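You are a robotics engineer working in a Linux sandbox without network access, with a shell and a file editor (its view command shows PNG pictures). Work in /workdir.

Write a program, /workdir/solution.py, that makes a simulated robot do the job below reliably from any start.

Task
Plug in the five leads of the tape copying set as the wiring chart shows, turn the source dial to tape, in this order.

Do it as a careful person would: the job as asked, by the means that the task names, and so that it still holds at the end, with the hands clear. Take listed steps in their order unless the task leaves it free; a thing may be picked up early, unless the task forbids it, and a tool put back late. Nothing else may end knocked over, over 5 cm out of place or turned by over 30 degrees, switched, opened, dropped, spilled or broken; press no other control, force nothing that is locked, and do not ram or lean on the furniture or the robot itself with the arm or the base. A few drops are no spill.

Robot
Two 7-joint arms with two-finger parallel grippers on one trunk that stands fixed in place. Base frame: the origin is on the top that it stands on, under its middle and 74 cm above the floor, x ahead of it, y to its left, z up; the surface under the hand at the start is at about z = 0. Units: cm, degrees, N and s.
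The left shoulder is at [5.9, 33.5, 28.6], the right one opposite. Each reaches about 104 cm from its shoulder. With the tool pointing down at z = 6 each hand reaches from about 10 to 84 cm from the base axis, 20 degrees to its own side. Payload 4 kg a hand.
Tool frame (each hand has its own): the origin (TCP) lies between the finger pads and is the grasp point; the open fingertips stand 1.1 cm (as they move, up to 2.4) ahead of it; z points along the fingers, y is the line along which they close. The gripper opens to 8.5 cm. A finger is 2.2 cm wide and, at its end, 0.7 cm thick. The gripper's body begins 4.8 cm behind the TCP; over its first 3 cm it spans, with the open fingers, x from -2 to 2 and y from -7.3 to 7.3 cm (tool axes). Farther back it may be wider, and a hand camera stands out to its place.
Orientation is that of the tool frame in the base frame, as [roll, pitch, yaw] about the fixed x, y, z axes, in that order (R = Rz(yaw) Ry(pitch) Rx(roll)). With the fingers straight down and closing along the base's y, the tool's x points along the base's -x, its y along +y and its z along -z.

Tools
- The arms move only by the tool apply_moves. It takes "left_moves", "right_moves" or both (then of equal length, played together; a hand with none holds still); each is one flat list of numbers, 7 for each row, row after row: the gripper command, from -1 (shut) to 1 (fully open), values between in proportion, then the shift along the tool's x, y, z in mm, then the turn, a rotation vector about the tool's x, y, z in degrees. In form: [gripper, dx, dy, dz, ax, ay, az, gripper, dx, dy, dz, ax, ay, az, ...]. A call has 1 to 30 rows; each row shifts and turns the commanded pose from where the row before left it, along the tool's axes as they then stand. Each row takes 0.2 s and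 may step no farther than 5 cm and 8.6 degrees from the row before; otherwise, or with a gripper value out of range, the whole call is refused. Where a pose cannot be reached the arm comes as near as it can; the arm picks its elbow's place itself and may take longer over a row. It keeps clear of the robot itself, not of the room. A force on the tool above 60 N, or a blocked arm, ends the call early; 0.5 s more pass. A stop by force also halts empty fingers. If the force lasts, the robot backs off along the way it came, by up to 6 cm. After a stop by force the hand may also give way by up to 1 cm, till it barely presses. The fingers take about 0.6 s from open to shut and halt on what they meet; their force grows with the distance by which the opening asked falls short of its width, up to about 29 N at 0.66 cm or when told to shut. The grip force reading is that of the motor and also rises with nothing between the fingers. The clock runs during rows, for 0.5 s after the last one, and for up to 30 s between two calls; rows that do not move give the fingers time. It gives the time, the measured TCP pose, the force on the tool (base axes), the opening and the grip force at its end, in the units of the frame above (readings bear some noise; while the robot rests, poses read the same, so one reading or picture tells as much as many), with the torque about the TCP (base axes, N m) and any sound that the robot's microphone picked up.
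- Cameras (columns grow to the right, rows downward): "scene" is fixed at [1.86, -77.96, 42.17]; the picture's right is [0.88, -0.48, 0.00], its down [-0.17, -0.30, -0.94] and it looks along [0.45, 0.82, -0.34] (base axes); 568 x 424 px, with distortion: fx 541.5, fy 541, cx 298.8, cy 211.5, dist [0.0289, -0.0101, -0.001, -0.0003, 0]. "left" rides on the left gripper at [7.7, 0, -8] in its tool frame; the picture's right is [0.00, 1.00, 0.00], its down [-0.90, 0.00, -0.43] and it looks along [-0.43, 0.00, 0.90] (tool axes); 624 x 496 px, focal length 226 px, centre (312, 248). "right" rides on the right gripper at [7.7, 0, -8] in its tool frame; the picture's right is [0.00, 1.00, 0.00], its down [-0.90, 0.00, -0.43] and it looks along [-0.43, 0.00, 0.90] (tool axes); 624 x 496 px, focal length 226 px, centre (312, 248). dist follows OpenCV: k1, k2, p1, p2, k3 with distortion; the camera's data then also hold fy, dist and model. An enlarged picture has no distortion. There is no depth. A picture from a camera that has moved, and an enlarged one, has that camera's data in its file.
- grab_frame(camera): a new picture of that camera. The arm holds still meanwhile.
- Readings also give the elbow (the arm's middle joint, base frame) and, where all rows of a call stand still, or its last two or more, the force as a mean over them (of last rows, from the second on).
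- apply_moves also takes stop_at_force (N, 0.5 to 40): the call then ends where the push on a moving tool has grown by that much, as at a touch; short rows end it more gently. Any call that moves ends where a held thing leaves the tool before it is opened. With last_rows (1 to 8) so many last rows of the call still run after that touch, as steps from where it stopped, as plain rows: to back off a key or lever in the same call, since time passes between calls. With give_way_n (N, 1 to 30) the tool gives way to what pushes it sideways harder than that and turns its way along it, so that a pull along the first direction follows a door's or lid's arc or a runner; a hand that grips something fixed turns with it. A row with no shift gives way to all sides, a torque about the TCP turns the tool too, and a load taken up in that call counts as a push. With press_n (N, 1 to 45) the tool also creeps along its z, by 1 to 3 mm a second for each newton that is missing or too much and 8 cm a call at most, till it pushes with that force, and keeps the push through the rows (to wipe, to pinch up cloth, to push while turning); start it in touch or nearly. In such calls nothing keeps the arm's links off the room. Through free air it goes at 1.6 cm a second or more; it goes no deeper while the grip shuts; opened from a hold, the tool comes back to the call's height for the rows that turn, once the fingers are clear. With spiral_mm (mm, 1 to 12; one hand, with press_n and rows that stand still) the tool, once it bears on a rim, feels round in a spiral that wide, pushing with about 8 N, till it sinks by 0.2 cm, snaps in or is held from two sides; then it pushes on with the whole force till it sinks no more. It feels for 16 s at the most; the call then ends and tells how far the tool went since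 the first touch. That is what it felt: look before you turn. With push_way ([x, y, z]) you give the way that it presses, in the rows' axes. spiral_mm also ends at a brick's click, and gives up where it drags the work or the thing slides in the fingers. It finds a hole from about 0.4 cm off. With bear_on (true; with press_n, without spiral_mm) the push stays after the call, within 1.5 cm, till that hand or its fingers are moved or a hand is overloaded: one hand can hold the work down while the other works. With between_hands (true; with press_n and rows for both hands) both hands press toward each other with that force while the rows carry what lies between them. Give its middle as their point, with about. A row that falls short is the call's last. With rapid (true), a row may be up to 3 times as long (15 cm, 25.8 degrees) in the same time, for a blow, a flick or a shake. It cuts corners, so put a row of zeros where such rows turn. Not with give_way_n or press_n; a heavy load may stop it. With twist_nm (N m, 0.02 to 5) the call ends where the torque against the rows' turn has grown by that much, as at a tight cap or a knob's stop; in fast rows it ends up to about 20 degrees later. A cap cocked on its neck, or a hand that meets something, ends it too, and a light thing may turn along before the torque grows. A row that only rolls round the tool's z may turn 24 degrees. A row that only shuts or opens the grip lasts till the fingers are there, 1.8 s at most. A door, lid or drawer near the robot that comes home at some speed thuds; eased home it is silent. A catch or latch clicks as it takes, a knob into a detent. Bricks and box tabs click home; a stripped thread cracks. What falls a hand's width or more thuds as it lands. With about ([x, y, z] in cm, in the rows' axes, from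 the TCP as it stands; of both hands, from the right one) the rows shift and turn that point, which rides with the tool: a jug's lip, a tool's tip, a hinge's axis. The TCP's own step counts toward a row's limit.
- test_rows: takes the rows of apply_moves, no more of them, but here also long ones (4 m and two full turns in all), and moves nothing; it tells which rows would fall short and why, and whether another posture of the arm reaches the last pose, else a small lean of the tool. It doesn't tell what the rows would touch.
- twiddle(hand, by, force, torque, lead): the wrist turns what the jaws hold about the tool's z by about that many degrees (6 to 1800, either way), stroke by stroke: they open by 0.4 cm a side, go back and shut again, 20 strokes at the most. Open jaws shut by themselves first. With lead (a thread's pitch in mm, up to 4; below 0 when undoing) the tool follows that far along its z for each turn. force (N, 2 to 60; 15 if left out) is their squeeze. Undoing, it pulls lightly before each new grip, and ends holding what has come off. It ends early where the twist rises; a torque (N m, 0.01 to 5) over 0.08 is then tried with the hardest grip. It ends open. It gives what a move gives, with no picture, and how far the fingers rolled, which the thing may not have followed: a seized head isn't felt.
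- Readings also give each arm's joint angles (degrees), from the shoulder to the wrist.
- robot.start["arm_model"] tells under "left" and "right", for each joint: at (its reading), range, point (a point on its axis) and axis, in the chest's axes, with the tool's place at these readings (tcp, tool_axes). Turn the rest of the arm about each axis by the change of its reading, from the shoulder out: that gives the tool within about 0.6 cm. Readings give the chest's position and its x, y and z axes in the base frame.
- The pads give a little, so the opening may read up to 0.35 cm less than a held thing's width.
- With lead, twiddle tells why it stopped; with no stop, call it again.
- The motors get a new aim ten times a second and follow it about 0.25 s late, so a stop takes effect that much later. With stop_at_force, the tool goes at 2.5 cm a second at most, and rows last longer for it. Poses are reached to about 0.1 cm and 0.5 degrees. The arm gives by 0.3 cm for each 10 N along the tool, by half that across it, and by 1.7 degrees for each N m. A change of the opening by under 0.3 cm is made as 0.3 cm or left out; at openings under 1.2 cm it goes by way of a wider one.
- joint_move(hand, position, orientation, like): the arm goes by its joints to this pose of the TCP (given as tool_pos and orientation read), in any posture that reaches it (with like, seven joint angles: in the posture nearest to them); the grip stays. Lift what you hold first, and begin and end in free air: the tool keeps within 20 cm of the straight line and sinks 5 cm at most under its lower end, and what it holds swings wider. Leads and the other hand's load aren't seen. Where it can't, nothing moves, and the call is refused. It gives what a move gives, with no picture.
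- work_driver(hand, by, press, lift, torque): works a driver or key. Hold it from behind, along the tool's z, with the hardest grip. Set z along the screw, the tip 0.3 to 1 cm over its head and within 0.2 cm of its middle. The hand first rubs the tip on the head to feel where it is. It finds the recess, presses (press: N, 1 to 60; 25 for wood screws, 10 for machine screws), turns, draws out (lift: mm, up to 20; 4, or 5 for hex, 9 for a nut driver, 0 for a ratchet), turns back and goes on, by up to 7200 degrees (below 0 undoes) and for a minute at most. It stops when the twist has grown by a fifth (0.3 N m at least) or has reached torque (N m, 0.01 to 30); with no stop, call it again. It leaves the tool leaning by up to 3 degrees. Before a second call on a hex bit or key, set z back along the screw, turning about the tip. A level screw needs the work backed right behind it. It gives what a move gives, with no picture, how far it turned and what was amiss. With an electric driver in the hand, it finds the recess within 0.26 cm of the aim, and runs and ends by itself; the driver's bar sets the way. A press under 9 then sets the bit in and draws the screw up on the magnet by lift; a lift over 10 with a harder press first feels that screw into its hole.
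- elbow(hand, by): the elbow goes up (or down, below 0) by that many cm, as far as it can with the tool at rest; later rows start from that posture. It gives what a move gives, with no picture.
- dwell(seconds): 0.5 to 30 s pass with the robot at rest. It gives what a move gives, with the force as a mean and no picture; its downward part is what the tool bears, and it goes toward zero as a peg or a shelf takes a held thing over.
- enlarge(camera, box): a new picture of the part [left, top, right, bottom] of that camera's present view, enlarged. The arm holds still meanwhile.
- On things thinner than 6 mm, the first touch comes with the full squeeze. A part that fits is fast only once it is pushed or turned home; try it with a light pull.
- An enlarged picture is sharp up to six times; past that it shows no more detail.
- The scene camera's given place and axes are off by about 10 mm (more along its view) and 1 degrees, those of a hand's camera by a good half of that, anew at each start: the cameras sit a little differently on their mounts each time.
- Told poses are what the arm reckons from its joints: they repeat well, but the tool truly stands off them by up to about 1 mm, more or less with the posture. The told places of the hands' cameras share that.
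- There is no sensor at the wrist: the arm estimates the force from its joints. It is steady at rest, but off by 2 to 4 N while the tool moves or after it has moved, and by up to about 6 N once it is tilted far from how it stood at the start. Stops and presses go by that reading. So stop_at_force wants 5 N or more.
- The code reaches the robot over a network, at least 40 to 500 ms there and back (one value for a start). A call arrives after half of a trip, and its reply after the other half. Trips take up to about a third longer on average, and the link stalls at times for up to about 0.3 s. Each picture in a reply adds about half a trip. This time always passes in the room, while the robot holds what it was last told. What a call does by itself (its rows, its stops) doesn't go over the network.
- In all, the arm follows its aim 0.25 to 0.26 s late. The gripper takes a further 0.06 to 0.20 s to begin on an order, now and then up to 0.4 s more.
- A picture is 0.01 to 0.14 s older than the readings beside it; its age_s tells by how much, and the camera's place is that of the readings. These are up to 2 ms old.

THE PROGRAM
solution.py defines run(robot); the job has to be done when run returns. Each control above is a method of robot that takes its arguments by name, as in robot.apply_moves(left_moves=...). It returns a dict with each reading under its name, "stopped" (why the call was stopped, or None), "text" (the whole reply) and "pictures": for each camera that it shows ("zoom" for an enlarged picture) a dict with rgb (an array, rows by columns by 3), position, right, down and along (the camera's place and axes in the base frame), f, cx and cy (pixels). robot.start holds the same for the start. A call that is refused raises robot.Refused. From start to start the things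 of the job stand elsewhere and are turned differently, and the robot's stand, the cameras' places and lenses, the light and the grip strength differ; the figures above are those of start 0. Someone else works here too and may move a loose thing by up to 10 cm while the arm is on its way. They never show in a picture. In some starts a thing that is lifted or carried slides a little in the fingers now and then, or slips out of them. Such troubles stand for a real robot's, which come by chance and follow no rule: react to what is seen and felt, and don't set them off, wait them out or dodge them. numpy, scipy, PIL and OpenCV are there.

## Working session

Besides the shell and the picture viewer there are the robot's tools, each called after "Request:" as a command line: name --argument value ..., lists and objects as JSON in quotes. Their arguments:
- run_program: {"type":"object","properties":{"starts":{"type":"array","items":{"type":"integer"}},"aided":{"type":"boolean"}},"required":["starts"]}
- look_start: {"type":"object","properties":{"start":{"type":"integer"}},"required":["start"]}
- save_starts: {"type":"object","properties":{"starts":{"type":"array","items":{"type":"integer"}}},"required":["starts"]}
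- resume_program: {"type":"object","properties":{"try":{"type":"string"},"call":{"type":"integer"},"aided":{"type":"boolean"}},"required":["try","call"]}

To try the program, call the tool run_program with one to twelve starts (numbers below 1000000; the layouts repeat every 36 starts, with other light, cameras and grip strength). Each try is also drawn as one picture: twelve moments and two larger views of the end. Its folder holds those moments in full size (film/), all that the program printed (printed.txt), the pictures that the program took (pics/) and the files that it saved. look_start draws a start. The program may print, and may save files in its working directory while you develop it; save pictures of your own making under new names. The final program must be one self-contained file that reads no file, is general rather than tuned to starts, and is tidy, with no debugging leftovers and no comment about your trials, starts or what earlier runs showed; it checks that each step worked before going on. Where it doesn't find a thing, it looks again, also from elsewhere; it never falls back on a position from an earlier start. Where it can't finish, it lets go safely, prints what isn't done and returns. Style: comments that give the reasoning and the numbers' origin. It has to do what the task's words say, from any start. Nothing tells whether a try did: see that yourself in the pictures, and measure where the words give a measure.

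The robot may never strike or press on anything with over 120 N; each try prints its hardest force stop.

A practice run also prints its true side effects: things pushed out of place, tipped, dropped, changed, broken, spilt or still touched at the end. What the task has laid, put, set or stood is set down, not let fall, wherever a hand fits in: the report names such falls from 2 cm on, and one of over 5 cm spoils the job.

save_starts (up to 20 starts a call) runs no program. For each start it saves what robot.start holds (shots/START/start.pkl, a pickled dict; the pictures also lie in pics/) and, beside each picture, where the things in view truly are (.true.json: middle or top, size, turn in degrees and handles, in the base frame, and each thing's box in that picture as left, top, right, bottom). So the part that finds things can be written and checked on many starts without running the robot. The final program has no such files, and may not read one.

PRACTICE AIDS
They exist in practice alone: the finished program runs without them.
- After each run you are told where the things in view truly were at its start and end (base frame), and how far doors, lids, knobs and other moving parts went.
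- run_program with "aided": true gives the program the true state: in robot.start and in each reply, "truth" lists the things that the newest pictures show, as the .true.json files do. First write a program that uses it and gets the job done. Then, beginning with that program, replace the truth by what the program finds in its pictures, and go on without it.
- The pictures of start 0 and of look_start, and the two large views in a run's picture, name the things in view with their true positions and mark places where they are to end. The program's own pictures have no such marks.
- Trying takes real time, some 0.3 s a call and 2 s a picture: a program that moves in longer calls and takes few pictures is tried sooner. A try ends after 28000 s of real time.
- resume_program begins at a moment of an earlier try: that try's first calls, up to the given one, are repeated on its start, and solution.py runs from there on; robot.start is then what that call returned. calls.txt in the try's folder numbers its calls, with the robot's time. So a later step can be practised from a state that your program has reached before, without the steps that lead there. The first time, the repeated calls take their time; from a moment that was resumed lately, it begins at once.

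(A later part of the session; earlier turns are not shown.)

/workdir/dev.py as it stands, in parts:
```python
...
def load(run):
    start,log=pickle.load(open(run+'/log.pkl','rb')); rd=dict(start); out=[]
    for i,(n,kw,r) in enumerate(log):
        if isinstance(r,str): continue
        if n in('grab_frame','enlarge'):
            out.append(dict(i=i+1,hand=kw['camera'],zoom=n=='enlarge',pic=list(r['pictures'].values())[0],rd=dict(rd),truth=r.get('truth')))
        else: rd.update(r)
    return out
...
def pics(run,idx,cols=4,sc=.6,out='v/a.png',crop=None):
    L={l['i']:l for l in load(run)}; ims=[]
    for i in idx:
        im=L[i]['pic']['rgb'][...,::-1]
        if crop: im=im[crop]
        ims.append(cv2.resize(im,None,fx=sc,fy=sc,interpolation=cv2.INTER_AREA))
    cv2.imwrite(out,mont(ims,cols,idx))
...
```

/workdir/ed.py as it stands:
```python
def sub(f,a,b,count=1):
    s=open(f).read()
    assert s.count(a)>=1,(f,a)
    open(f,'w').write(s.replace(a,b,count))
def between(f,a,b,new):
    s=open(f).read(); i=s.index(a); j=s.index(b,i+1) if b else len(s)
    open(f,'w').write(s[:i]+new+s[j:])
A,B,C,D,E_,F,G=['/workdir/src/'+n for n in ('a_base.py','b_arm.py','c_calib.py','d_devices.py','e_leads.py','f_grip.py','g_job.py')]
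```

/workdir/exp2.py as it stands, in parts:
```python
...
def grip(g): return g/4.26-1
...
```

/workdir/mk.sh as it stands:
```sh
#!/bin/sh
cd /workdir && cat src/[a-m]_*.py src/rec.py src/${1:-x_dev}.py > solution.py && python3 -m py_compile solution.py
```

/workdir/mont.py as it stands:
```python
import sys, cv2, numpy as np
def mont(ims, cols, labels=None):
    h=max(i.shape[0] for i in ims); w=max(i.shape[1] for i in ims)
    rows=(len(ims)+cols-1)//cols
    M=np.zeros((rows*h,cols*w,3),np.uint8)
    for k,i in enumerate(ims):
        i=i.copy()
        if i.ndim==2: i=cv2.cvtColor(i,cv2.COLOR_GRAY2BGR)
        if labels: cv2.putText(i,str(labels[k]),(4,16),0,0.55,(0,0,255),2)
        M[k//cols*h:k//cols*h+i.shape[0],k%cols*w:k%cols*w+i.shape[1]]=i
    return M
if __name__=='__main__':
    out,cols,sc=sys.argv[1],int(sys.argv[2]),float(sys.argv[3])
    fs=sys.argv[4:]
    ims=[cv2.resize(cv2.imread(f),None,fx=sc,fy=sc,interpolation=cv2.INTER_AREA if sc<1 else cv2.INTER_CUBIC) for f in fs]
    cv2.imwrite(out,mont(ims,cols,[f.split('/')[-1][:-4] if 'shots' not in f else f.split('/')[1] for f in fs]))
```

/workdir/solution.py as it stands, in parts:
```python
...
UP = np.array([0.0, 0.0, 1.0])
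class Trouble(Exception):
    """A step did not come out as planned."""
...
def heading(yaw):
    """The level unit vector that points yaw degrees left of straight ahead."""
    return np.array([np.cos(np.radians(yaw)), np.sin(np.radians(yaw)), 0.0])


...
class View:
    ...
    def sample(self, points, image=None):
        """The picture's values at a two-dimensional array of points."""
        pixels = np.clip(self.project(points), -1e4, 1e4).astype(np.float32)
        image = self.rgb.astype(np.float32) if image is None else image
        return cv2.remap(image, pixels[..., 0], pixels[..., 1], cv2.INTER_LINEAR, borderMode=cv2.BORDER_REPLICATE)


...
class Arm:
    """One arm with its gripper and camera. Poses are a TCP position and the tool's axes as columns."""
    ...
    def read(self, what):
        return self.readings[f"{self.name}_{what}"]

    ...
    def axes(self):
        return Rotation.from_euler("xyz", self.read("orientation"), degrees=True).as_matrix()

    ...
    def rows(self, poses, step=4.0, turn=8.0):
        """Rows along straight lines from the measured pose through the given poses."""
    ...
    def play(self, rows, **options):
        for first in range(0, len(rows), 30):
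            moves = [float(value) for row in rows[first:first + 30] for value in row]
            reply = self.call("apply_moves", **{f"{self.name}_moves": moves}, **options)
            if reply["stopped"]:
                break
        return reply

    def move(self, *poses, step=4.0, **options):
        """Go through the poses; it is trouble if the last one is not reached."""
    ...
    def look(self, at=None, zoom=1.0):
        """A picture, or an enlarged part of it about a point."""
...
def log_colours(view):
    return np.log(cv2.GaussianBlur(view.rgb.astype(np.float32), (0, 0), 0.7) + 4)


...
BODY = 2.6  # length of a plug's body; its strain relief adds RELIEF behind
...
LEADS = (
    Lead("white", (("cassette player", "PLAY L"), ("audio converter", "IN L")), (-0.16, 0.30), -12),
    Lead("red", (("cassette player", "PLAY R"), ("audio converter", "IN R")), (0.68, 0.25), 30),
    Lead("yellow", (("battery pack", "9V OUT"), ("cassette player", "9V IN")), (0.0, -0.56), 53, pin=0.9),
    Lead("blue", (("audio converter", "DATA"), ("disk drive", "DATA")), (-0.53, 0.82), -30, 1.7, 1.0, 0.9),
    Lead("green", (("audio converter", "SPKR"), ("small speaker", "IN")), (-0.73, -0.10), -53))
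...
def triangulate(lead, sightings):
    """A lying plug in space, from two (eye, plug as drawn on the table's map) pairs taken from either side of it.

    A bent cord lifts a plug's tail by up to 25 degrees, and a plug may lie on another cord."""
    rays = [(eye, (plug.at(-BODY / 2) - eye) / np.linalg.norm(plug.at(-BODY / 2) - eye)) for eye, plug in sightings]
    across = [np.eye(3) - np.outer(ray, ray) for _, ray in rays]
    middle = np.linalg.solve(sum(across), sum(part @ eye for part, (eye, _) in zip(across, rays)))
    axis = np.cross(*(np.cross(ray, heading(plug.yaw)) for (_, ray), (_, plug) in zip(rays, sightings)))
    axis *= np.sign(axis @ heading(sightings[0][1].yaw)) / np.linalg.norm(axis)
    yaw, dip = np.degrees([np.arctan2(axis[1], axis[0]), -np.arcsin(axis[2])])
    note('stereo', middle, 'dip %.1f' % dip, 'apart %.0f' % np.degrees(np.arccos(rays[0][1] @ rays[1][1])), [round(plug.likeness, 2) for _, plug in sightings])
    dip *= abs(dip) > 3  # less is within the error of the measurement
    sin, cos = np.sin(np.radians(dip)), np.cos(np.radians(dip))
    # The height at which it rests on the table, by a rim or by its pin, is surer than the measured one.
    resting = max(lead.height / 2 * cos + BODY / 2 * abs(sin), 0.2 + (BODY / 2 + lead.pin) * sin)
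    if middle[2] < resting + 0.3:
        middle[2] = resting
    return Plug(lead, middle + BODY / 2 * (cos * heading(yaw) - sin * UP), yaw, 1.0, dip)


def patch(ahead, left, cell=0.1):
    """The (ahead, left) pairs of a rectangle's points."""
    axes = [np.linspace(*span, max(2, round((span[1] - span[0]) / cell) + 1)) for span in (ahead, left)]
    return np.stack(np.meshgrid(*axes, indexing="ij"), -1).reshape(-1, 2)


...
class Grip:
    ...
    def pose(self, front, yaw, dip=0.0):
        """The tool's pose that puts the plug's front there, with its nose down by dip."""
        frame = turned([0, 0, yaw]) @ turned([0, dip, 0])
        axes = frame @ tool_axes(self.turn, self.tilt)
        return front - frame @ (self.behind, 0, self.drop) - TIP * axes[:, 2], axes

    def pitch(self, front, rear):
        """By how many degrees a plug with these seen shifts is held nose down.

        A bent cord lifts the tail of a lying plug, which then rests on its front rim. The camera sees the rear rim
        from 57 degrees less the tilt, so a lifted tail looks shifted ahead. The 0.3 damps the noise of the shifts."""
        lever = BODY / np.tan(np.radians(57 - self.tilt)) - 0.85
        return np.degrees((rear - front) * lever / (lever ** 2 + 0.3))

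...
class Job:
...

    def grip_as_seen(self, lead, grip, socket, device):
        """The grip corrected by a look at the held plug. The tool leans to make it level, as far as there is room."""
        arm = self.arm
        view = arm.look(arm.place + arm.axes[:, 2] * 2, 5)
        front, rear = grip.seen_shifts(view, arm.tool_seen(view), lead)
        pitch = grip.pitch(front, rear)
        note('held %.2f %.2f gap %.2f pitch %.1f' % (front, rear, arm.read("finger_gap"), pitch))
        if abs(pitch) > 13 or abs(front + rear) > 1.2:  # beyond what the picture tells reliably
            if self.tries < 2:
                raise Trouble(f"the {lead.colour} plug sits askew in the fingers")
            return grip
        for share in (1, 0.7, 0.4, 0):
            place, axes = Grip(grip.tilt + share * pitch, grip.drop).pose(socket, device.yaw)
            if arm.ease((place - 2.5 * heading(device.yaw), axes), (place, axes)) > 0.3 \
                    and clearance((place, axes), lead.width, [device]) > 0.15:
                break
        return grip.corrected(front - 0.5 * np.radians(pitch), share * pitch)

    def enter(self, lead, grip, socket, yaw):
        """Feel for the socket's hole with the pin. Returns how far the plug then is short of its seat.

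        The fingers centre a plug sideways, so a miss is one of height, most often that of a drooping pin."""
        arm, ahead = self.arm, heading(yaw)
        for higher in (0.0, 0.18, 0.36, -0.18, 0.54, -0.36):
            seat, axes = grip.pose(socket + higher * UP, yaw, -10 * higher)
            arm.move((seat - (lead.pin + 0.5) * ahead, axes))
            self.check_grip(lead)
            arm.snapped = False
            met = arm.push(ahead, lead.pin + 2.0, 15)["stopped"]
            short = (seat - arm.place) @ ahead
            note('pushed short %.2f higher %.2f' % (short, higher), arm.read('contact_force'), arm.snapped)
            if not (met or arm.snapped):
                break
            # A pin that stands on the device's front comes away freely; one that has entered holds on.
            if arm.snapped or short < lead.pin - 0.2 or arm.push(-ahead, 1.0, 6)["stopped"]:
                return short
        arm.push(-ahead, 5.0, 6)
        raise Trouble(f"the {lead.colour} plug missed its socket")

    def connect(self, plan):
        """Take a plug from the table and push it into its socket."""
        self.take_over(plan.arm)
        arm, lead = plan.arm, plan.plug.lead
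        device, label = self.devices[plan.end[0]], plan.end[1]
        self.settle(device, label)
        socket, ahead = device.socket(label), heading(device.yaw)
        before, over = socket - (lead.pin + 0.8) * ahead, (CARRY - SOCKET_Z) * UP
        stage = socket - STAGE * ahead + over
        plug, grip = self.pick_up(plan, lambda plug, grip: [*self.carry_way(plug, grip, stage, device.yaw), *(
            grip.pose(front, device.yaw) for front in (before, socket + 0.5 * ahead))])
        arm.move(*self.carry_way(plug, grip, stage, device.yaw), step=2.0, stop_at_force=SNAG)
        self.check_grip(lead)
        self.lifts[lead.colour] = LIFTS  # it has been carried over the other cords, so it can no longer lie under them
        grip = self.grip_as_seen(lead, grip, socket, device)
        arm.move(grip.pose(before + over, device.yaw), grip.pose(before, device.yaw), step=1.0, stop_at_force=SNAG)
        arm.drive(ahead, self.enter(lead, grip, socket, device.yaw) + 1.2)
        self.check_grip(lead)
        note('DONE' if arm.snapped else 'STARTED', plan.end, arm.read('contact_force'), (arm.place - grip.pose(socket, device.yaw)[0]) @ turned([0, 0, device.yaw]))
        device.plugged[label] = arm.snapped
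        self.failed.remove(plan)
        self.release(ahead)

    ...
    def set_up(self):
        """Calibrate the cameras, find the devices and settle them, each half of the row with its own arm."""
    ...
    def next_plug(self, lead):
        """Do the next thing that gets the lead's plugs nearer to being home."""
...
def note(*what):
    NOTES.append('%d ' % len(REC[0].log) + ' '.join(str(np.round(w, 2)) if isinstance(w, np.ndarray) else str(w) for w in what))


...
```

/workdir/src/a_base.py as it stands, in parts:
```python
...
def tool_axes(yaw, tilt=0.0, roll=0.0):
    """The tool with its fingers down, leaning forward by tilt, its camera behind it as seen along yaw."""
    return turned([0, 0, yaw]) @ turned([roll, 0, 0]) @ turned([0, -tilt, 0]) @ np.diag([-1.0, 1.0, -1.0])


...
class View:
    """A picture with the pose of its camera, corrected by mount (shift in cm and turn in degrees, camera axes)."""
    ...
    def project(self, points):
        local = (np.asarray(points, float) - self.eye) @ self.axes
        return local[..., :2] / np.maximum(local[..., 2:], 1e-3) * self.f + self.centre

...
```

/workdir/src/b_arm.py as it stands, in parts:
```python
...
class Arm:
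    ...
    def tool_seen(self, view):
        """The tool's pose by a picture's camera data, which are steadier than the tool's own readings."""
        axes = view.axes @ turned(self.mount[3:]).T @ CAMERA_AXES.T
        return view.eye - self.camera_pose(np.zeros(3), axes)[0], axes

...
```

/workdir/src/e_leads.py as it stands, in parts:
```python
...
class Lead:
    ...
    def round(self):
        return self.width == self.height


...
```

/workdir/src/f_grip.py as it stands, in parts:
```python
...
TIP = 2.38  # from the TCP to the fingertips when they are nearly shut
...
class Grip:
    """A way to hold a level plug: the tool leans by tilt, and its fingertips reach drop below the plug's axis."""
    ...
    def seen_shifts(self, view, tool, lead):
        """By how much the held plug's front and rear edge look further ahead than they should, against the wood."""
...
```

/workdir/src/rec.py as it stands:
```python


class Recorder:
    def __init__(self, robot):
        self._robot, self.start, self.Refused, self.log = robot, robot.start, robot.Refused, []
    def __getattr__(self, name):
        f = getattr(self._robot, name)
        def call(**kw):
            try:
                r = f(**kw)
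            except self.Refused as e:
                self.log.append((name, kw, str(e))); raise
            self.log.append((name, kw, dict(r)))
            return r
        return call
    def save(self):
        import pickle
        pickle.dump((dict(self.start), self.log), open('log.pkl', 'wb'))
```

Request:
resume_program --try "023_start8" --call 706

```text
start 8: the program ran to its end; ended at 1550 s after 191 calls; force stops 0; side effects: none; picture: runs/025_start8/film.png
truly, at the start (base frame, cm): red lead middle [23.3, 33.8, 0.3]; red plug middle [35.5, 32.2, 0.6], turned -112.0 degrees; red plug middle [33.0, 26.3, 0.6], turned -112.0 degrees; yellow lead middle [26.9, 21.7, 0.3]; yellow plug middle [38.2, 17.4, 0.6], turned -126.0 degrees; yellow plug middle [34.4, 12.2, 0.6], turned -126.0 degrees; green lead middle [25.8, -1.1, 0.4]; green plug middle [35.6, 6.5, 0.6], turned -62.0 degrees; green plug middle [37.9, 0.7, 0.6], turned -70.0 degrees; white lead middle [23.9, -2.1, 0.5]; white plug middle [36.2, -6.5, 0.6], turned -119.0 degrees; white plug middle [30.7, -11.6, 0.6], turned -129.0 degrees; blue lead middle [28.4, -23.1, 0.3]; blue plug middle [40.4, -24.7, 0.5], turned -113.0 degrees; blue plug middle [37.8, -30.6, 0.5], turned -113.0 degrees; source dial middle [52.9, -7.0, 8.1], turned to 0.0 degrees (shut 0.0, open 120.0)
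truly, at the end (base frame, cm): red lead middle [34.4, 3.1, 1.8]; red plug middle [45.9, 9.4, 3.6], turned -90.0 degrees; red plug middle [45.9, -3.1, 3.6], turned -90.0 degrees; yellow lead middle [34.3, 30.5, 1.7]; yellow plug middle [45.6, 34.6, 3.6], turned -88.0 degrees; yellow plug middle [45.7, 25.2, 3.6], turned -90.0 degrees; green lead middle [35.1, -25.1, 1.8]; green plug middle [45.8, -14.7, 3.6], turned -90.0 degrees; green plug middle [45.9, -34.5, 3.5], turned -89.0 degrees; white lead middle [39.1, 11.6, 2.8]; white plug middle [45.9, 13.2, 3.6], turned -90.0 degrees; white plug middle [45.9, 0.5, 3.6], turned -90.0 degrees; blue lead middle [34.4, -17.5, 1.7]; blue plug middle [45.7, -10.8, 3.6], turned -88.0 degrees; blue plug middle [45.7, -23.8, 3.6], turned -91.0 degrees; source dial middle [53.0, -7.1, 8.1], turned to 0.0 degrees (shut 0.0, open 120.0)
truly, parts that move: source dial turns from 0 (shut) to 120 (open) degrees: 0 at the start, 0 to 0 on the way, 0 at the end
real 437 seated 10 dial False started 0 troubles 2
```

```bash
cd /workdir; cat runs/025_start8/notes.txt | cut -c1-150
```

```text
4 PLAN right green ('audio converter', 'SPKR') 9 cost 0.4
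12 socket audio converter SPKR [ 47.15 -14.65   3.63] yaw 0.1 pattern 0.1 like 0.80 share 1.00
18 stereo [ 40.17 -49.33   0.94] dip 18.1 apart 42 [0.96, 0.96]
18 plug [ 41.32 -49.79   0.63] yaw -22 dip 18
23 picked gap 1.16 high 0.00 grip 29.7
25 held -0.43 -0.16 gap 1.16 pitch 9.1
28 pushed short 1.38 higher 0.00 [-0.8, 1.0, -0.9] False
31 pushed short 1.36 higher 0.18 [-0.1, 0.5, -2.5] False
34 pushed short 1.76 higher 0.36 [-1.6, 0.1, 0.5] False
37 pushed short 1.40 higher -0.18 [-1.5, 0.4, 0.3] False
40 pushed short 1.64 higher 0.54 [-1.0, 0.1, 1.1] False
43 pushed short 1.56 higher -0.36 [-1.5, 0.6, -0.3] False
45 TROUBLE next_plug the green plug missed its socket
53 PLAN left green ('audio converter', 'SPKR') 9 cost 0.4
69 TROUBLE next_plug the audio converter was not found
77 RELAY green right Grip(tilt=0, drop=0.5, behind=1.68, turn=0) [ 40.13 -14.64   0.6 ] yaw 4 to [ 42.29 -30.61   0.6 ] 0.0 cost 1.5 of 19
83 stereo [ 38.8  -14.78   0.73] dip 8.5 apart 42 [0.97, 0.96]
83 plug [ 40.08 -14.62   0.59] yaw 7 dip 8
88 picked gap 1.19 high -0.00 grip 30.2
96 PLAN right green ('audio converter', 'SPKR') 6 cost 0.6
104 socket audio converter SPKR [ 47.1  -14.69   3.7 ] yaw 0.3 pattern 0.1 like 0.77 share 1.00
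110 stereo [ 40.79 -30.76   0.73] dip 6.7 apart 42 [0.96, 0.97]
110 plug [ 42.08 -30.9    0.6 ] yaw -6 dip 7
115 picked gap 1.16 high 0.06 grip 29.7
117 held -0.39 -0.27 gap 1.16 pitch 4.6
120 pushed short 0.74 higher 0.00 [-1.2, 0.1, -3.2] False
121    step [-0.01  0.   -0.02] [-7.0, 1.7, -0.4]  
122    step [0. 0. 0.] [-12.8, 1.6, 1.9]  
123    step [0.01 0.01 0.01] [-17.7, 0.7, 3.9]  
124    step [0.06 0.02 0.04] [-22.0, 1.0, 3.6]  
125    step [0.14 0.01 0.04] [-24.6, 0.6, 3.3]  
126    step [0.2  0.03 0.07] [-27.2, -0.6, 2.7]  
127    step [0.3  0.02 0.06] [-29.9, -0.3, 3.1]  
128    step [0.34 0.02 0.07] [-29.3, -0.2, 1.1]  
129    step [0.34 0.02 0.07] [-29.9, -0.3, 1.2]  
130    step [0.76 0.02 0.06] [-24.4, 1.0, -1.1] True 
131 DONE ('audio converter', 'SPKR') [0.9, 2.2, -3.9] [-0.03  0.08 -0.01]
137 RELAY green right Grip(tilt=0, drop=0.5, behind=1.68, turn=0) [ 32.79 -44.36   0.6 ] yaw -58 to [ 40.08 -35.49   0.6 ] -23.81539005205029 cost 1.9
143 stereo [ 32.09 -43.26   0.56] dip -1.0 apart 42 [0.95, 0.97]
143 plug [ 32.78 -44.37   0.6 ] yaw -58 dip -0
148 picked gap 1.16 high 0.07 grip 29.3
156 PLAN right green ('small speaker', 'IN') 6 cost 0.9
164 socket small speaker IN [ 47.21 -34.59   3.59] yaw 0.1 pattern 0.0 like 0.87 share 1.00
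170 stereo [ 38.9  -35.04   0.55] dip -1.0 apart 42 [0.96, 0.97]
170 plug [ 40.08 -35.58   0.6 ] yaw -24 dip -0
175 picked gap 1.16 high 0.02 grip 30.2
177 held -0.15 -0.09 gap 1.16 pitch 2.3
180 pushed short 0.70 higher 0.00 [-3.5, 2.2, 1.2] False
181    step [-0.01  0.01 -0.01] [-7.1, 2.9, 0.2]  
182    step [0.   0.02 0.  ] [-11.4, 1.6, 2.8]  
183    step [0.09 0.08 0.01] [-14.2, -0.5, 2.7]  
184    step [0.21 0.05 0.04] [-18.0, 0.9, 1.3]  
185    step [0.58 0.05 0.04] [-16.4, 0.9, 0.9] True 
186 DONE ('small speaker', 'IN') [1.4, 1.3, -2.6] [-0.15  0.07 -0.05]
```

```bash
cd /workdir && ./mk.sh && sed -n '/^STATE = /,$p' runs/024_start8/solution.py >> solution.py && cat >> solution.py <<'EOF'

_push, _look, _opening = Arm.push, Arm.look, Arm.set_opening
def tell(arm, what):
    r = arm.robot.grab_frame(camera=arm.name)
    for t in r['truth'] if isinstance(r['truth'], list) else r['truth']['things']:
        if t['name'] == 'green plug' and np.linalg.norm(np.array(t['centre']) - arm.place) < 6:
            note('TRUTH', what, {k: v for k, v in t.items() if k != 'box'}, arm.place, arm.read('orientation'))
def push(self, way, distance, force):
    if force == 15: tell(self, 'before')
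    r = _push(self, way, distance, force)
    if force == 15:
        tell(self, 'after')
        self.look(self.place + self.axes[:, 2] * 3, 6)
    return r
def opening(self, o):
    if o == 0: tell(self, 'open')
    r = _opening(self, o)
    if o == 0: tell(self, 'shut')
    return r
Arm.push, Arm.set_opening = push, opening
def work(job):
    job.set_up()
    job.next_plug(LEADS[-1])
Job.work = work
EOF
```

```text
(no output)
```

Request:
resume_program --try "023_start8" --call 706 --aided true

```text
start 8: the program ran to its end; ended at 1350 s after 70 calls; force stops 0; side effects: none; picture: runs/026_start8/film.png
truly, at the start (base frame, cm): red lead middle [23.3, 33.8, 0.3]; red plug middle [35.5, 32.2, 0.6], turned -112.0 degrees; red plug middle [33.0, 26.3, 0.6], turned -112.0 degrees; yellow lead middle [26.9, 21.7, 0.3]; yellow plug middle [38.2, 17.4, 0.6], turned -126.0 degrees; yellow plug middle [34.4, 12.2, 0.6], turned -126.0 degrees; green lead middle [25.8, -1.1, 0.4]; green plug middle [35.6, 6.5, 0.6], turned -62.0 degrees; green plug middle [37.9, 0.7, 0.6], turned -70.0 degrees; white lead middle [23.9, -2.1, 0.5]; white plug middle [36.2, -6.5, 0.6], turned -119.0 degrees; white plug middle [30.7, -11.6, 0.6], turned -129.0 degrees; blue lead middle [28.4, -23.1, 0.3]; blue plug middle [40.4, -24.7, 0.5], turned -113.0 degrees; blue plug middle [37.8, -30.6, 0.5], turned -113.0 degrees; source dial middle [52.9, -7.0, 8.1], turned to 0.0 degrees (shut 0.0, open 120.0)
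truly, at the end (base frame, cm): red lead middle [34.4, 3.1, 1.8]; red plug middle [45.9, 9.4, 3.6], turned -90.0 degrees; red plug middle [45.9, -3.0, 3.6], turned -90.0 degrees; yellow lead middle [34.3, 30.5, 1.7]; yellow plug middle [45.6, 34.6, 3.6], turned -88.0 degrees; yellow plug middle [45.7, 25.2, 3.6], turned -90.0 degrees; green lead middle [26.6, -27.0, 0.5]; green plug middle [38.8, -14.8, 0.8], turned -80.0 degrees; green plug middle [32.0, -44.3, 0.6], turned -144.0 degrees; white lead middle [39.1, 11.6, 2.8]; white plug middle [45.9, 13.2, 3.6], turned -90.0 degrees; white plug middle [45.9, 0.6, 3.6], turned -90.0 degrees; blue lead middle [34.4, -17.4, 1.8]; blue plug middle [45.7, -10.8, 3.6], turned -88.0 degrees; blue plug middle [45.7, -23.8, 3.6], turned -91.0 degrees; source dial middle [53.0, -7.0, 8.1], turned to 0.0 degrees (shut 0.0, open 120.0)
truly, parts that move: source dial turns from 0 (shut) to 120 (open) degrees: 0 at the start, 0 to 0 on the way, 0 at the end
~~~~~~~~~^^^^^^^^^^^^^^^^^^^^^^^^^^^^^^^^
  File "solution.py", line 1256, in enter
    raise Trouble(f"the {lead.colour} plug missed its socket")
<run_path>.Trouble: the green plug missed its socket

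real 171 seated 8 dial False started 0 troubles 0
```

```bash
cd /workdir && cat runs/026_start8/notes.txt | cut -c1-260 | head -30; python3 -c "
from dev import *
L=[l['i'] for l in load('runs/026_start8') if l['zoom']]; print(L)
pics('runs/026_start8',L[-7:],4,.75)
"
```

```text
4 PLAN right green ('audio converter', 'SPKR') 9 cost 0.4
12 socket audio converter SPKR [ 47.16 -14.65   3.62] yaw 0.1 pattern 0.1 like 0.80 share 1.00
18 stereo [ 40.17 -49.33   0.95] dip 18.1 apart 42 [0.96, 0.96]
18 plug [ 41.31 -49.79   0.64] yaw -22 dip 18
23 TRUTH open {'name': 'green plug', 'centre': [40.1, -49.2, 0.9], 'size': [1.2, 1.2, 5.1], 'yaw': -109.0, 'tilt': 71, 'foot_top_z': [-0.5, 2.4]} [ 40.04 -49.29   3.05] [179.8, -9.1, 158.5]
25 TRUTH shut {'name': 'green plug', 'centre': [40.0, -49.3, 0.9], 'size': [1.2, 1.2, 5.1], 'yaw': -110.0, 'tilt': 72, 'foot_top_z': [-0.5, 2.4]} [ 40.03 -49.33   3.07] [-179.9, -9.4, 158.4]
25 picked gap 1.19 high 0.02 grip 30.4
27 held -0.42 -0.12 gap 1.19 pitch 10.2
30 TRUTH before {'name': 'green plug', 'centre': [44.5, -14.7, 3.3], 'size': [1.2, 1.2, 5.1], 'yaw': -91.0, 'tilt': 100, 'foot_top_z': [2.2, 4.4]} [ 43.46 -14.7    5.12] [180.0, 19.2, 179.9]
32 TRUTH after {'name': 'green plug', 'centre': [45.0, -14.6, 3.2], 'size': [1.2, 1.2, 5.1], 'yaw': -91.0, 'tilt': 100, 'foot_top_z': [2.1, 4.3]} [ 43.92 -14.59   5.07] [179.7, 18.6, -179.7]
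33 pushed short 1.39 higher 0.00 [-2.3, 1.2, -1.8] False
36 TRUTH before {'name': 'green plug', 'centre': [44.4, -14.8, 3.5], 'size': [1.2, 1.2, 5.1], 'yaw': -92.0, 'tilt': 102, 'foot_top_z': [2.3, 4.7]} [ 43.3  -14.7    5.28] [180.0, 21.3, 179.8]
38 TRUTH after {'name': 'green plug', 'centre': [44.6, -14.8, 3.4], 'size': [1.2, 1.2, 5.1], 'yaw': -91.0, 'tilt': 103, 'foot_top_z': [2.2, 4.6]} [ 43.53 -14.72   5.19] [180.0, 21.0, -179.9]
39 pushed short 1.73 higher 0.18 [-0.9, 1.3, 1.7] False
42 TRUTH before {'name': 'green plug', 'centre': [44.5, -14.7, 3.7], 'size': [1.2, 1.2, 5.1], 'yaw': -92.0, 'tilt': 104, 'foot_top_z': [2.4, 4.9]} [ 43.33 -14.67   5.43] [179.9, 22.8, -179.9]
44 TRUTH after {'name': 'green plug', 'centre': [44.6, -14.7, 3.7], 'size': [1.2, 1.2, 5.1], 'yaw': -91.0, 'tilt': 104, 'foot_top_z': [2.4, 5.0]} [ 43.5  -14.66   5.48] [179.9, 22.4, -179.8]
45 pushed short 1.71 higher 0.36 [-2.6, 0.5, 0.1] False
48 TRUTH before {'name': 'green plug', 'centre': [44.4, -14.7, 3.1], 'size': [1.2, 1.2, 5.1], 'yaw': -91.0, 'tilt': 100, 'foot_top_z': [2.1, 4.2]} [ 43.4  -14.61   5.01] [-179.8, 17.4, 179.9]
50 TRUTH after {'name': 'green plug', 'centre': [44.9, -14.6, 3.2], 'size': [1.2, 1.2, 5.1], 'yaw': -91.0, 'tilt': 100, 'foot_top_z': [2.1, 4.3]} [ 43.96 -14.57   5.08] [-179.8, 17.0, -179.9]
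51 pushed short 1.40 higher -0.18 [-1.5, 0.9, 0.4] False
54 TRUTH before {'name': 'green plug', 'centre': [44.4, -14.6, 3.8], 'size': [1.2, 1.2, 5.1], 'yaw': -92.0, 'tilt': 107, 'foot_top_z': [2.5, 5.2]} [ 43.24 -14.57   5.58] [-179.7, 24.3, -179.9]
56 TRUTH after {'name': 'green plug', 'centre': [44.7, -14.7, 3.8], 'size': [1.2, 1.2, 5.1], 'yaw': -92.0, 'tilt': 107, 'foot_top_z': [2.4, 5.2]} [ 43.47 -14.62   5.54] [-179.7, 24.2, -179.6]
57 pushed short 1.70 higher 0.54 [-1.9, 0.4, 0.7] False
60 TRUTH before {'name': 'green plug', 'centre': [44.5, -14.7, 3.0], 'size': [1.2, 1.2, 5.1], 'yaw': -91.0, 'tilt': 99, 'foot_top_z': [2.0, 4.1]} [ 43.55 -14.67   4.97] [179.7, 15.9, 179.8]
62 TRUTH after {'name': 'green plug', 'centre': [44.7, -14.7, 3.1], 'size': [1.2, 1.2, 5.1], 'yaw': -91.0, 'tilt': 99, 'foot_top_z': [2.1, 4.2]} [ 43.77 -14.61   5.01] [179.7, 15.8, 180.0]
63 pushed short 1.64 higher -0.36 [-2.7, 0.5, 0.6] False
65 Traceback (most recent call last):
  File "solution.py", line 1503, in run
    job.work()
    ~~~~~~~~^^
[3, 4, 8, 9, 12, 15, 18, 27, 33, 39, 45, 51, 57, 63]
```

View /workdir/v/a.png

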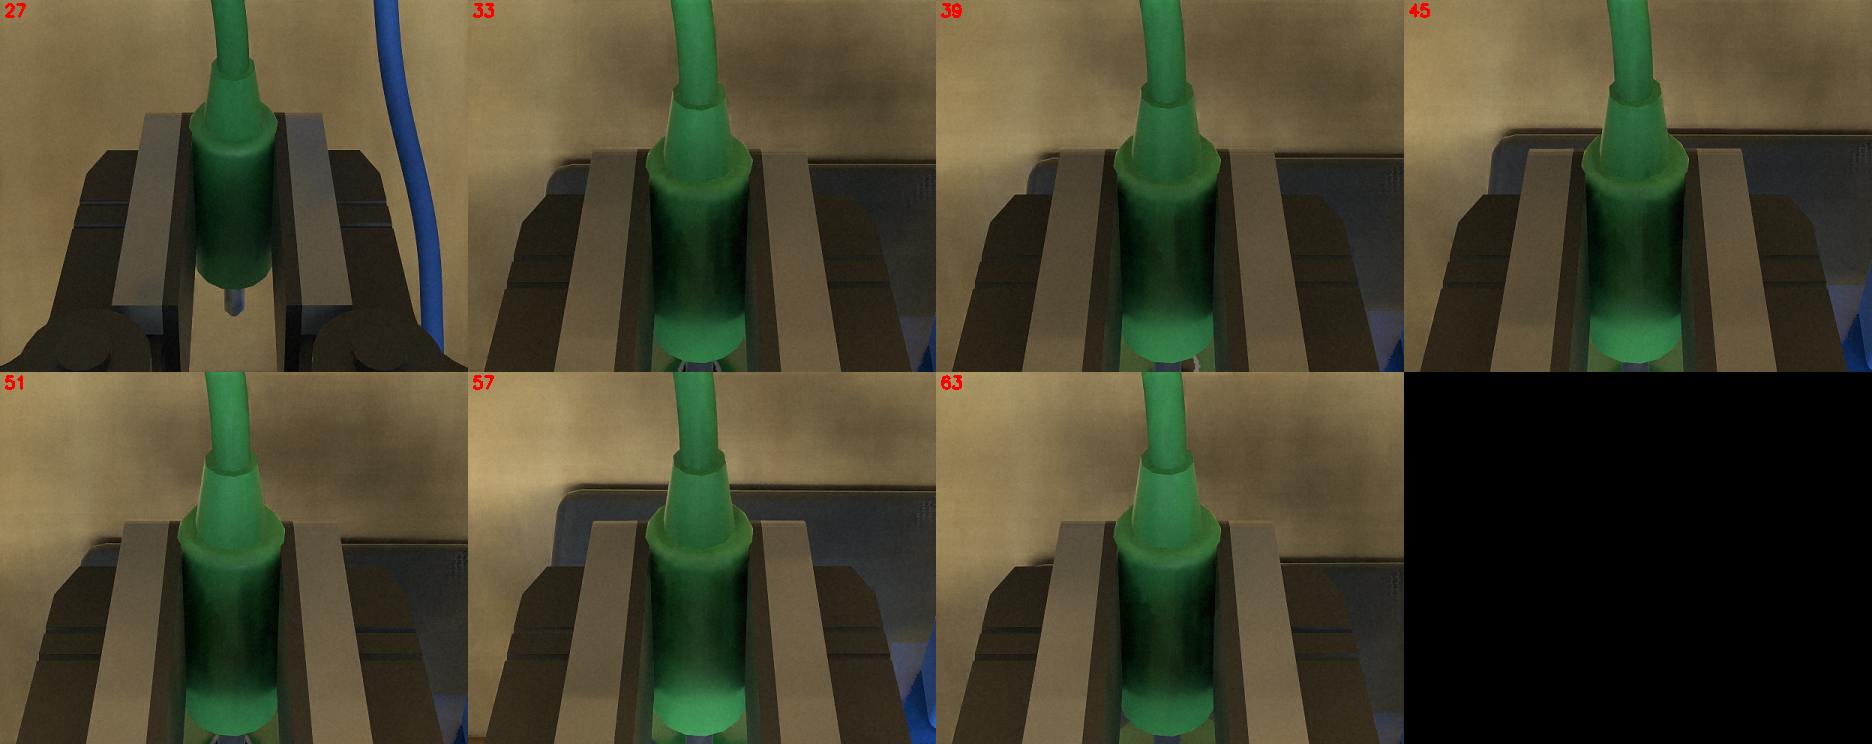

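```bash
cd /workdir && cat > t23.py <<'EOF'
from dev import *
note=lambda *a:None
def show(run,i,tilt,drop,behind,mount,lead):
    l={l['i']:l for l in load(run)}[i]
    class R: pass
    arm=Arm(R(),l['hand'],l['rd']); arm.mount=mount
    v=View(l['pic'],mount); g=Grip(tilt,drop,behind)
    tool=arm.tool_seen(v); print(i,g.seen_shifts(v,tool,lead))
    place,axes=tool; frame=axes@tool_axes(0,tilt).T
    front=place+TIP*axes[:,2]+frame@(behind,0,drop)
    im=cv2.resize(v.rgb[...,::-1],None,fx=1.6,fy=1.6,interpolation=cv2.INTER_CUBIC)
    a=np.linspace(0,2*np.pi,60)
    for ah,r in((0,.6),(-2.6,.6),(1.4,.17),(-3.7,.27)):
        p=(v.project(front+np.stack([ah+0*a,r*np.cos(a),r*np.sin(a)],1)@frame.T)+.5)*1.6-.5
        for q in p: cv2.circle(im,tuple(np.round(q).astype(int)),1,(0,0,255),-1)
    return im[:,300:700]
m=pickle.load(open('runs/026_start8/dev.pkl','rb'))['mounts']['right']
G=LEADS[-1]
ims=[show('runs/026_start8',27,9,.48,1.68,m,G),show('runs/025_start8',117,6,.44,1.68,m,G),show('runs/025_start8',177,6,.37,1.68,m,G),show('runs/024_start8',25,9,.47,1.55,m,G)]
cv2.imwrite('v/a.png',np.hstack(ims))
EOF
python3 t23.py
```

```text
27 [-0.42 -0.12]
117 [-0.38 -0.27]
177 [-0.15 -0.09]
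25 [-0.48 -0.29]
```

View /workdir/v/a.png

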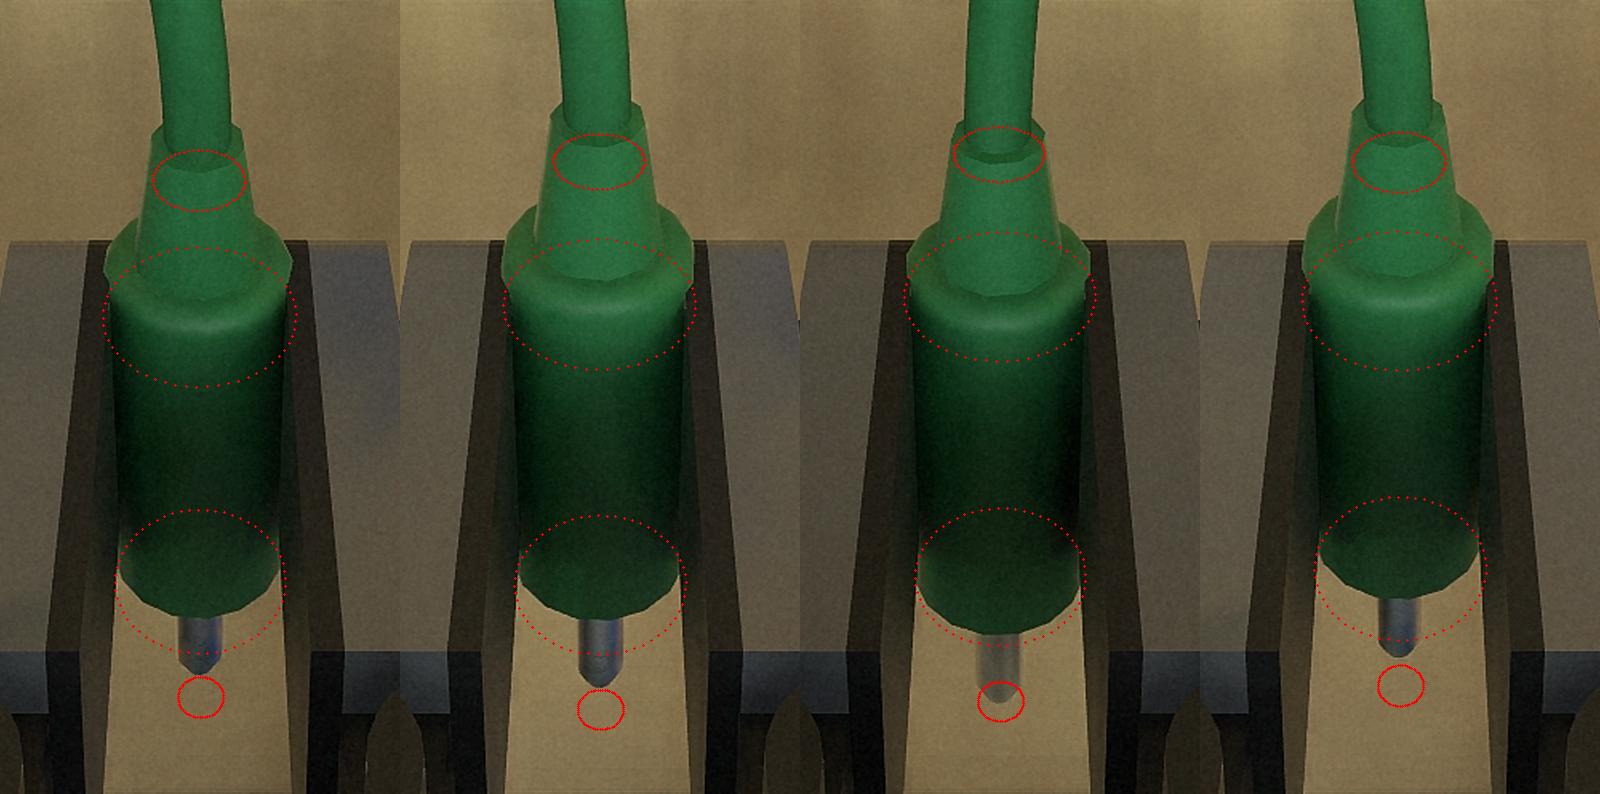

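```bash
cd /workdir && cat > e2.py <<'EOF'
from ed import *
between(F, '    def pitch(self, front, rear):', None, '''    def seen_shift(self, view, tool, lead):
        """By how much the held plug's front, seen against the wood, lies further ahead than it should."""
        place, axes = tool
        frame = axes @ tool_axes(0, self.tilt).T
        front = place + TIP * axes[:, 2] + frame @ (self.behind, 0, self.drop)
        image = log_colours(view)
        tints = image[..., (0, 2)] - image[..., 1:2]
        wood = np.median(view.sample((front + patch((-5.5, -4.0), (-2.5, 2.5)) @ frame.T[:2])[None], tints)[0], axis=0)
        # From behind and above, the outline is the front's upper rim to either side of the pin.
        left = np.r_[np.linspace(0.5, 0.67, 5), -np.linspace(0.5, 0.67, 5)] * lead.width / 2
        up = np.sqrt(lead.width ** 2 / 4 - left ** 2) if lead.round else lead.height / 2 + 0 * left
        rim, steps = front + np.stack([0 * left, left, up], 1) @ frame.T, np.linspace(0.7, -0.7, 71)
        share = (view.sample(rim[:, None] + steps[:, None] * frame[:, 0], tints) - wood) @ lead.tint / np.dot(lead.tint, lead.tint)
        sides = cv2.blur(share.reshape(2, 5, -1).mean(1), (3, 1))
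        inside = sides > max(0.4, 0.6 * np.percentile(sides, 85))
        return np.mean([steps[row.argmax()] if row.any() else -1.0 for row in inside])
''')
between(G, '    def grip_as_seen(self', '    def enter(self', '''    def grip_as_seen(self, lead, grip):
        """The grip, corrected by a look at the held plug."""
        arm = self.arm
        view = arm.look(arm.place + arm.axes[:, 2] * 2, 5)
        shift = grip.seen_shift(view, arm.tool_seen(view), lead)
        note('held %.2f gap %.2f' % (shift, arm.read("finger_gap")))
        if abs(shift) < 0.65:  # the picture is searched no further
            return dataclasses.replace(grip, behind=grip.behind + shift)
        if self.tries < 2:
            raise Trouble(f"the {lead.colour} plug sits askew in the fingers")
        return grip

''')
sub(G, "self.grip_as_seen(lead, grip, socket, device)", "self.grip_as_seen(lead, grip)")
sub(E_, """    # The height at which it rests on the table, by a rim or by its pin, is surer than the measured one.
    resting = max(lead.height / 2 * cos + BODY / 2 * abs(sin), 0.2 + (BODY / 2 + lead.pin) * sin)
""", """    # The height at which it rests on the table, by a rounded rim or by its pin's point, is surer than the measured one.
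    resting = max(lead.height / 2 * cos + (BODY / 2 - 0.1) * abs(sin), 0.08 + (BODY / 2 + lead.pin) * sin)
""")
EOF
python3 e2.py && ./mk.sh && sed -n '/^STATE = /,$p' runs/024_start8/solution.py >> solution.py && cat >> solution.py <<'EOF'

def tell(arm, what):
    r = arm.robot.grab_frame(camera=arm.name)
    for t in r['truth'] if isinstance(r['truth'], list) else r['truth']['things']:
        if t['name'] == 'green plug' and np.linalg.norm(np.array(t['centre']) - arm.place) < 6:
            note('TRUTH', what, t['centre'], t['yaw'], t['tilt'], arm.place, arm.read('orientation'))
def enter(self, lead, grip, socket, yaw):
    arm, ahead = self.arm, heading(yaw)
    left = heading(yaw + 90)
    def go(dy, dz, dip=0):
        seat, axes = grip.pose(socket + dz * UP + dy * left, yaw, dip)
        arm.move((seat - (lead.pin + 0.6) * ahead, axes))
        return seat, axes
    def back(seat, axes):
        arm.play(arm.rows([(arm.place - 2.0 * ahead, arm.axes)], step=0.5))
    go(0, 0); tell(arm, 'ref')
    for dy, dz, dip in [(0, z, 0) for z in (0, .1, .2, .3, -.1, -.2, -.3)] + [(y, 0, 0) for y in (.1, .2, -.1, -.2)] + [(0, 0, 5), (0, 0, -5)]:
        seat, axes = go(dy, dz, dip)
        off = arm.place - seat
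        arm.push(ahead, lead.pin + 2.0, 15)
        note('probe', dy, dz, dip, 'off', off[1:], 'short %.2f' % ((seat - arm.place) @ ahead), (arm.place - seat)[1:], arm.snapped)
        back(seat, axes)
    tell(arm, 'after probes')
    for dy, dz, dip in ((0, -.3, 0), (0, .35, 0), (.25, -.25, 0), (0, -.3, 7), (-.3, 0, 0)):
        seat, axes = go(dy, dz, dip)
        t = arm.readings['time']
        r = arm.play([[-1, 0, 0, 0, 0, 0, 0]] * 2, press_n=14, spiral_mm=5, push_way=[float(v) for v in arm.axes.T @ ahead])
        note('spiral', dy, dz, dip, 'short %.2f' % ((seat - arm.place) @ ahead), (arm.place - seat)[1:], arm.snapped, 'took %.1f' % (arm.readings['time'] - t), arm.read('contact_force'), r['stopped'],
             [l for l in r['text'].split('\n') if not l.startswith(('left_','right_','chest','time'))])
        back(seat, axes)
        tell(arm, 'after')
    raise Trouble('enough')
Job.enter = enter
def work(job):
    job.set_up()
    job.next_plug(LEADS[-1])
Job.work = work
EOF
```

```text
(no output)
```

Request:
resume_program --try "023_start8" --call 706 --aided true

```text
start 8: the program ran to its end; ended at 1445 s after 106 calls; force stops 0; side effects: none; picture: runs/027_start8/film.png
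truly, at the start (base frame, cm): red lead middle [23.3, 33.8, 0.3]; red plug middle [35.5, 32.2, 0.6], turned -112.0 degrees; red plug middle [33.0, 26.3, 0.6], turned -112.0 degrees; yellow lead middle [26.9, 21.7, 0.3]; yellow plug middle [38.2, 17.4, 0.6], turned -126.0 degrees; yellow plug middle [34.4, 12.2, 0.6], turned -126.0 degrees; green lead middle [25.8, -1.1, 0.4]; green plug middle [35.6, 6.5, 0.6], turned -62.0 degrees; green plug middle [37.9, 0.7, 0.6], turned -70.0 degrees; white lead middle [23.9, -2.1, 0.5]; white plug middle [36.2, -6.5, 0.6], turned -119.0 degrees; white plug middle [30.7, -11.6, 0.6], turned -129.0 degrees; blue lead middle [28.4, -23.1, 0.3]; blue plug middle [40.4, -24.7, 0.5], turned -113.0 degrees; blue plug middle [37.8, -30.6, 0.5], turned -113.0 degrees; source dial middle [52.9, -7.0, 8.1], turned to 0.0 degrees (shut 0.0, open 120.0)
truly, at the end (base frame, cm): red lead middle [33.9, 3.5, 1.8]; red plug middle [45.9, 9.4, 3.6], turned -90.0 degrees; red plug middle [45.0, -3.3, 3.6], turned -94.0 degrees; yellow lead middle [34.3, 30.5, 1.7]; yellow plug middle [45.6, 34.6, 3.6], turned -88.0 degrees; yellow plug middle [45.7, 25.2, 3.6], turned -90.0 degrees; green lead middle [30.0, -25.4, 0.8]; green plug middle [43.6, -14.9, 3.6], turned -92.0 degrees; green plug middle [31.8, -43.7, 0.6], turned -155.0 degrees; white lead middle [38.8, 11.8, 2.8]; white plug middle [45.9, 13.2, 3.6], turned -90.0 degrees; white plug middle [45.2, 0.3, 3.6], turned -94.0 degrees; blue lead middle [33.7, -17.6, 1.7]; blue plug middle [44.2, -11.0, 3.6], turned -92.0 degrees; blue plug middle [45.7, -23.8, 3.6], turned -91.0 degrees; source dial middle [51.8, -7.7, 8.1], turned to 0.0 degrees (shut 0.0, open 120.0)
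truly, parts that move: source dial turns from 0 (shut) to 120 (open) degrees: 0 at the start, 0 to 0 on the way, 0 at the end
lead, grip, socket, device.yaw) + 1.2)
                     ~~~~~~~~~~^^^^^^^^^^^^^^^^^^^^^^^^^^^^^^^^
  File "solution.py", line 1535, in enter
    raise Trouble('enough')
<run_path>.Trouble: enough

real 500 seated 8 dial False started 0 troubles 0
```

```bash
cd /workdir && cat runs/027_start8/notes.txt | cut -c1-420 | head -40
```

```text
4 PLAN right green ('audio converter', 'SPKR') 9 cost 0.4
12 socket audio converter SPKR [ 47.15 -14.66   3.64] yaw 0.1 pattern 0.1 like 0.80 share 1.00
18 stereo [ 40.16 -49.32   0.94] dip 18.9 apart 43 [0.96, 0.96]
18 plug [ 41.31 -49.77   0.54] yaw -21 dip 19
23 picked gap 1.16 high 0.02 grip 30.2
25 held -0.34 gap 1.16
28 TRUTH ref [44.1, -14.7, 3.5] -90.0 90 [ 43.43 -14.69   5.41] [179.9, 8.9, -179.7]
30 probe 0 0 0 off [-0.02  0.05] short 0.64 [0.07 0.05] False
33 probe 0 0.1 0 off [-0.01 -0.08] short 0.69 [-0.13 -0.03] False
37 probe 0 0.2 0 off [-0.24 -0.14] short 0.62 [-0.38 -0.11] False
41 probe 0 0.3 0 off [-0.02 -0.11] short 0.59 [-0.15 -0.14] False
45 probe 0 -0.1 0 off [-0.07  0.17] short 0.99 [-0.    0.05] False
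49 probe 0 -0.2 0 off [-0.12  0.09] short 0.73 [-0.06  0.07] False
53 probe 0 -0.3 0 off [0.11 0.15] short 2.05 [0.06 0.15] False
57 probe 0.1 0 0 off [ 0.04 -0.14] short 0.81 [ 0.14 -0.11] False
60 probe 0.2 0 0 off [-0.19 -0.1 ] short 0.78 [-0.25 -0.08] False
64 probe -0.1 0 0 off [-0.2 -0.1] short 0.76 [-0.26 -0.09] False
68 probe -0.2 0 0 off [-0.32 -0.11] short 0.58 [-0.28 -0.08] False
72 probe 0 0 5 off [ 0.07 -0.08] short 0.62 [ 0.19 -0.05] False
75 probe 0 0 -5 off [ 0.09 -0.02] short 0.72 [-0.26 -0.  ] False
77 TRUTH after probes [43.5, -14.7, 3.5] -90.0 92 [ 42.75 -14.6    5.27] [180.0, 13.9, -179.7]
80 spiral 0 -0.3 0 short 0.63 [-0.56  0.4 ] False took 4.1 [-2.2, -0.6, 0.1] stopped in row 2 (right hand): it sank and bears again, or is held from two sides; the commanded pose is now the measured one ["right joints allow a turn about the tool's z of: [360.0, -80.0]", 'the right tool went since the first touch: [1.66, -0.47, 0.15]', 'stopped in row 2 (right hand): it sank and bears again, or is held from two sides;
82 TRUTH after [43.6, -15.1, 3.7] -88.0 87 [ 43.17 -15.13   5.55] [178.2, 5.8, -178.5]
85 spiral 0 0.35 0 short 0.69 [-0.13 -0.43] False took 18.8 [-11.4, -1.3, 3.0] None ["right joints allow a turn about the tool's z of: [360.0, -90.0]", 'the right tool went since the first touch: [0.05, -0.18, -0.45]']
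87 TRUTH after [44.2, -14.7, 3.6] -90.0 91 [ 43.6  -14.8    5.36] [175.7, 9.8, 179.5]
89 spiral 0.25 -0.25 0 short 0.56 [-0.49  0.33] False took 3.9 [-1.8, 0.0, -0.3] stopped in row 2 (right hand): it sank and bears again, or is held from two sides; the commanded pose is now the measured one ["right joints allow a turn about the tool's z of: [360.0, -80.0]", 'the right tool went since the first touch: [1.46, -0.29, 0.16]', 'stopped in row 2 (right hand): it sank and bears again, or is held from two si
91 TRUTH after [43.7, -14.8, 3.7] -89.0 87 [ 43.25 -14.79   5.53] [-179.9, 5.2, -178.8]
94 spiral 0 -0.3 7 short 0.63 [-0.52  0.23] False took 5.5 [-1.8, -0.4, -1.3] stopped in row 2 (right hand): it sank and bears again, or is held from two sides; the commanded pose is now the measured one ["right joints allow a turn about the tool's z of: [360.0, -70.0]", 'the right tool went since the first touch: [1.74, -0.48, 0.03]', 'stopped in row 2 (right hand): it sank and bears again, or is held from two sides
96 TRUTH after [43.5, -15.1, 3.7] -88.0 87 [ 43.29 -15.1    5.56] [178.7, -1.3, -178.3]
99 spiral -0.3 0 0 short 0.72 [-0.11 -0.18] False took 10.6 [-2.9, -0.2, -0.8] stopped in row 2 (right hand): it sank and bears again, or is held from two sides; the commanded pose is now the measured one ["right joints allow a turn about the tool's z of: [360.0, -90.0]", 'the right tool went since the first touch: [0.01, -0.09, -0.24]', 'stopped in row 2 (right hand): it sank and bears again, or is held from two sid
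101 TRUTH after [43.6, -14.9, 3.5] -91.0 93 [ 43.08 -15.01   5.28] [175.7, 9.7, 179.1]
101 Traceback (most recent call last):
  File "solution.py", line 1480, in run
    job.work()
    ~~~~~~~~^^
  File "solution.py", line 1539, in work
    job.next_plug(LEADS[-1])
    ~~~~~~~~~~~~~^^^^^^^^^^^
  File "solution.py", line 1384, in next_plug
    self.connect(plan)
```

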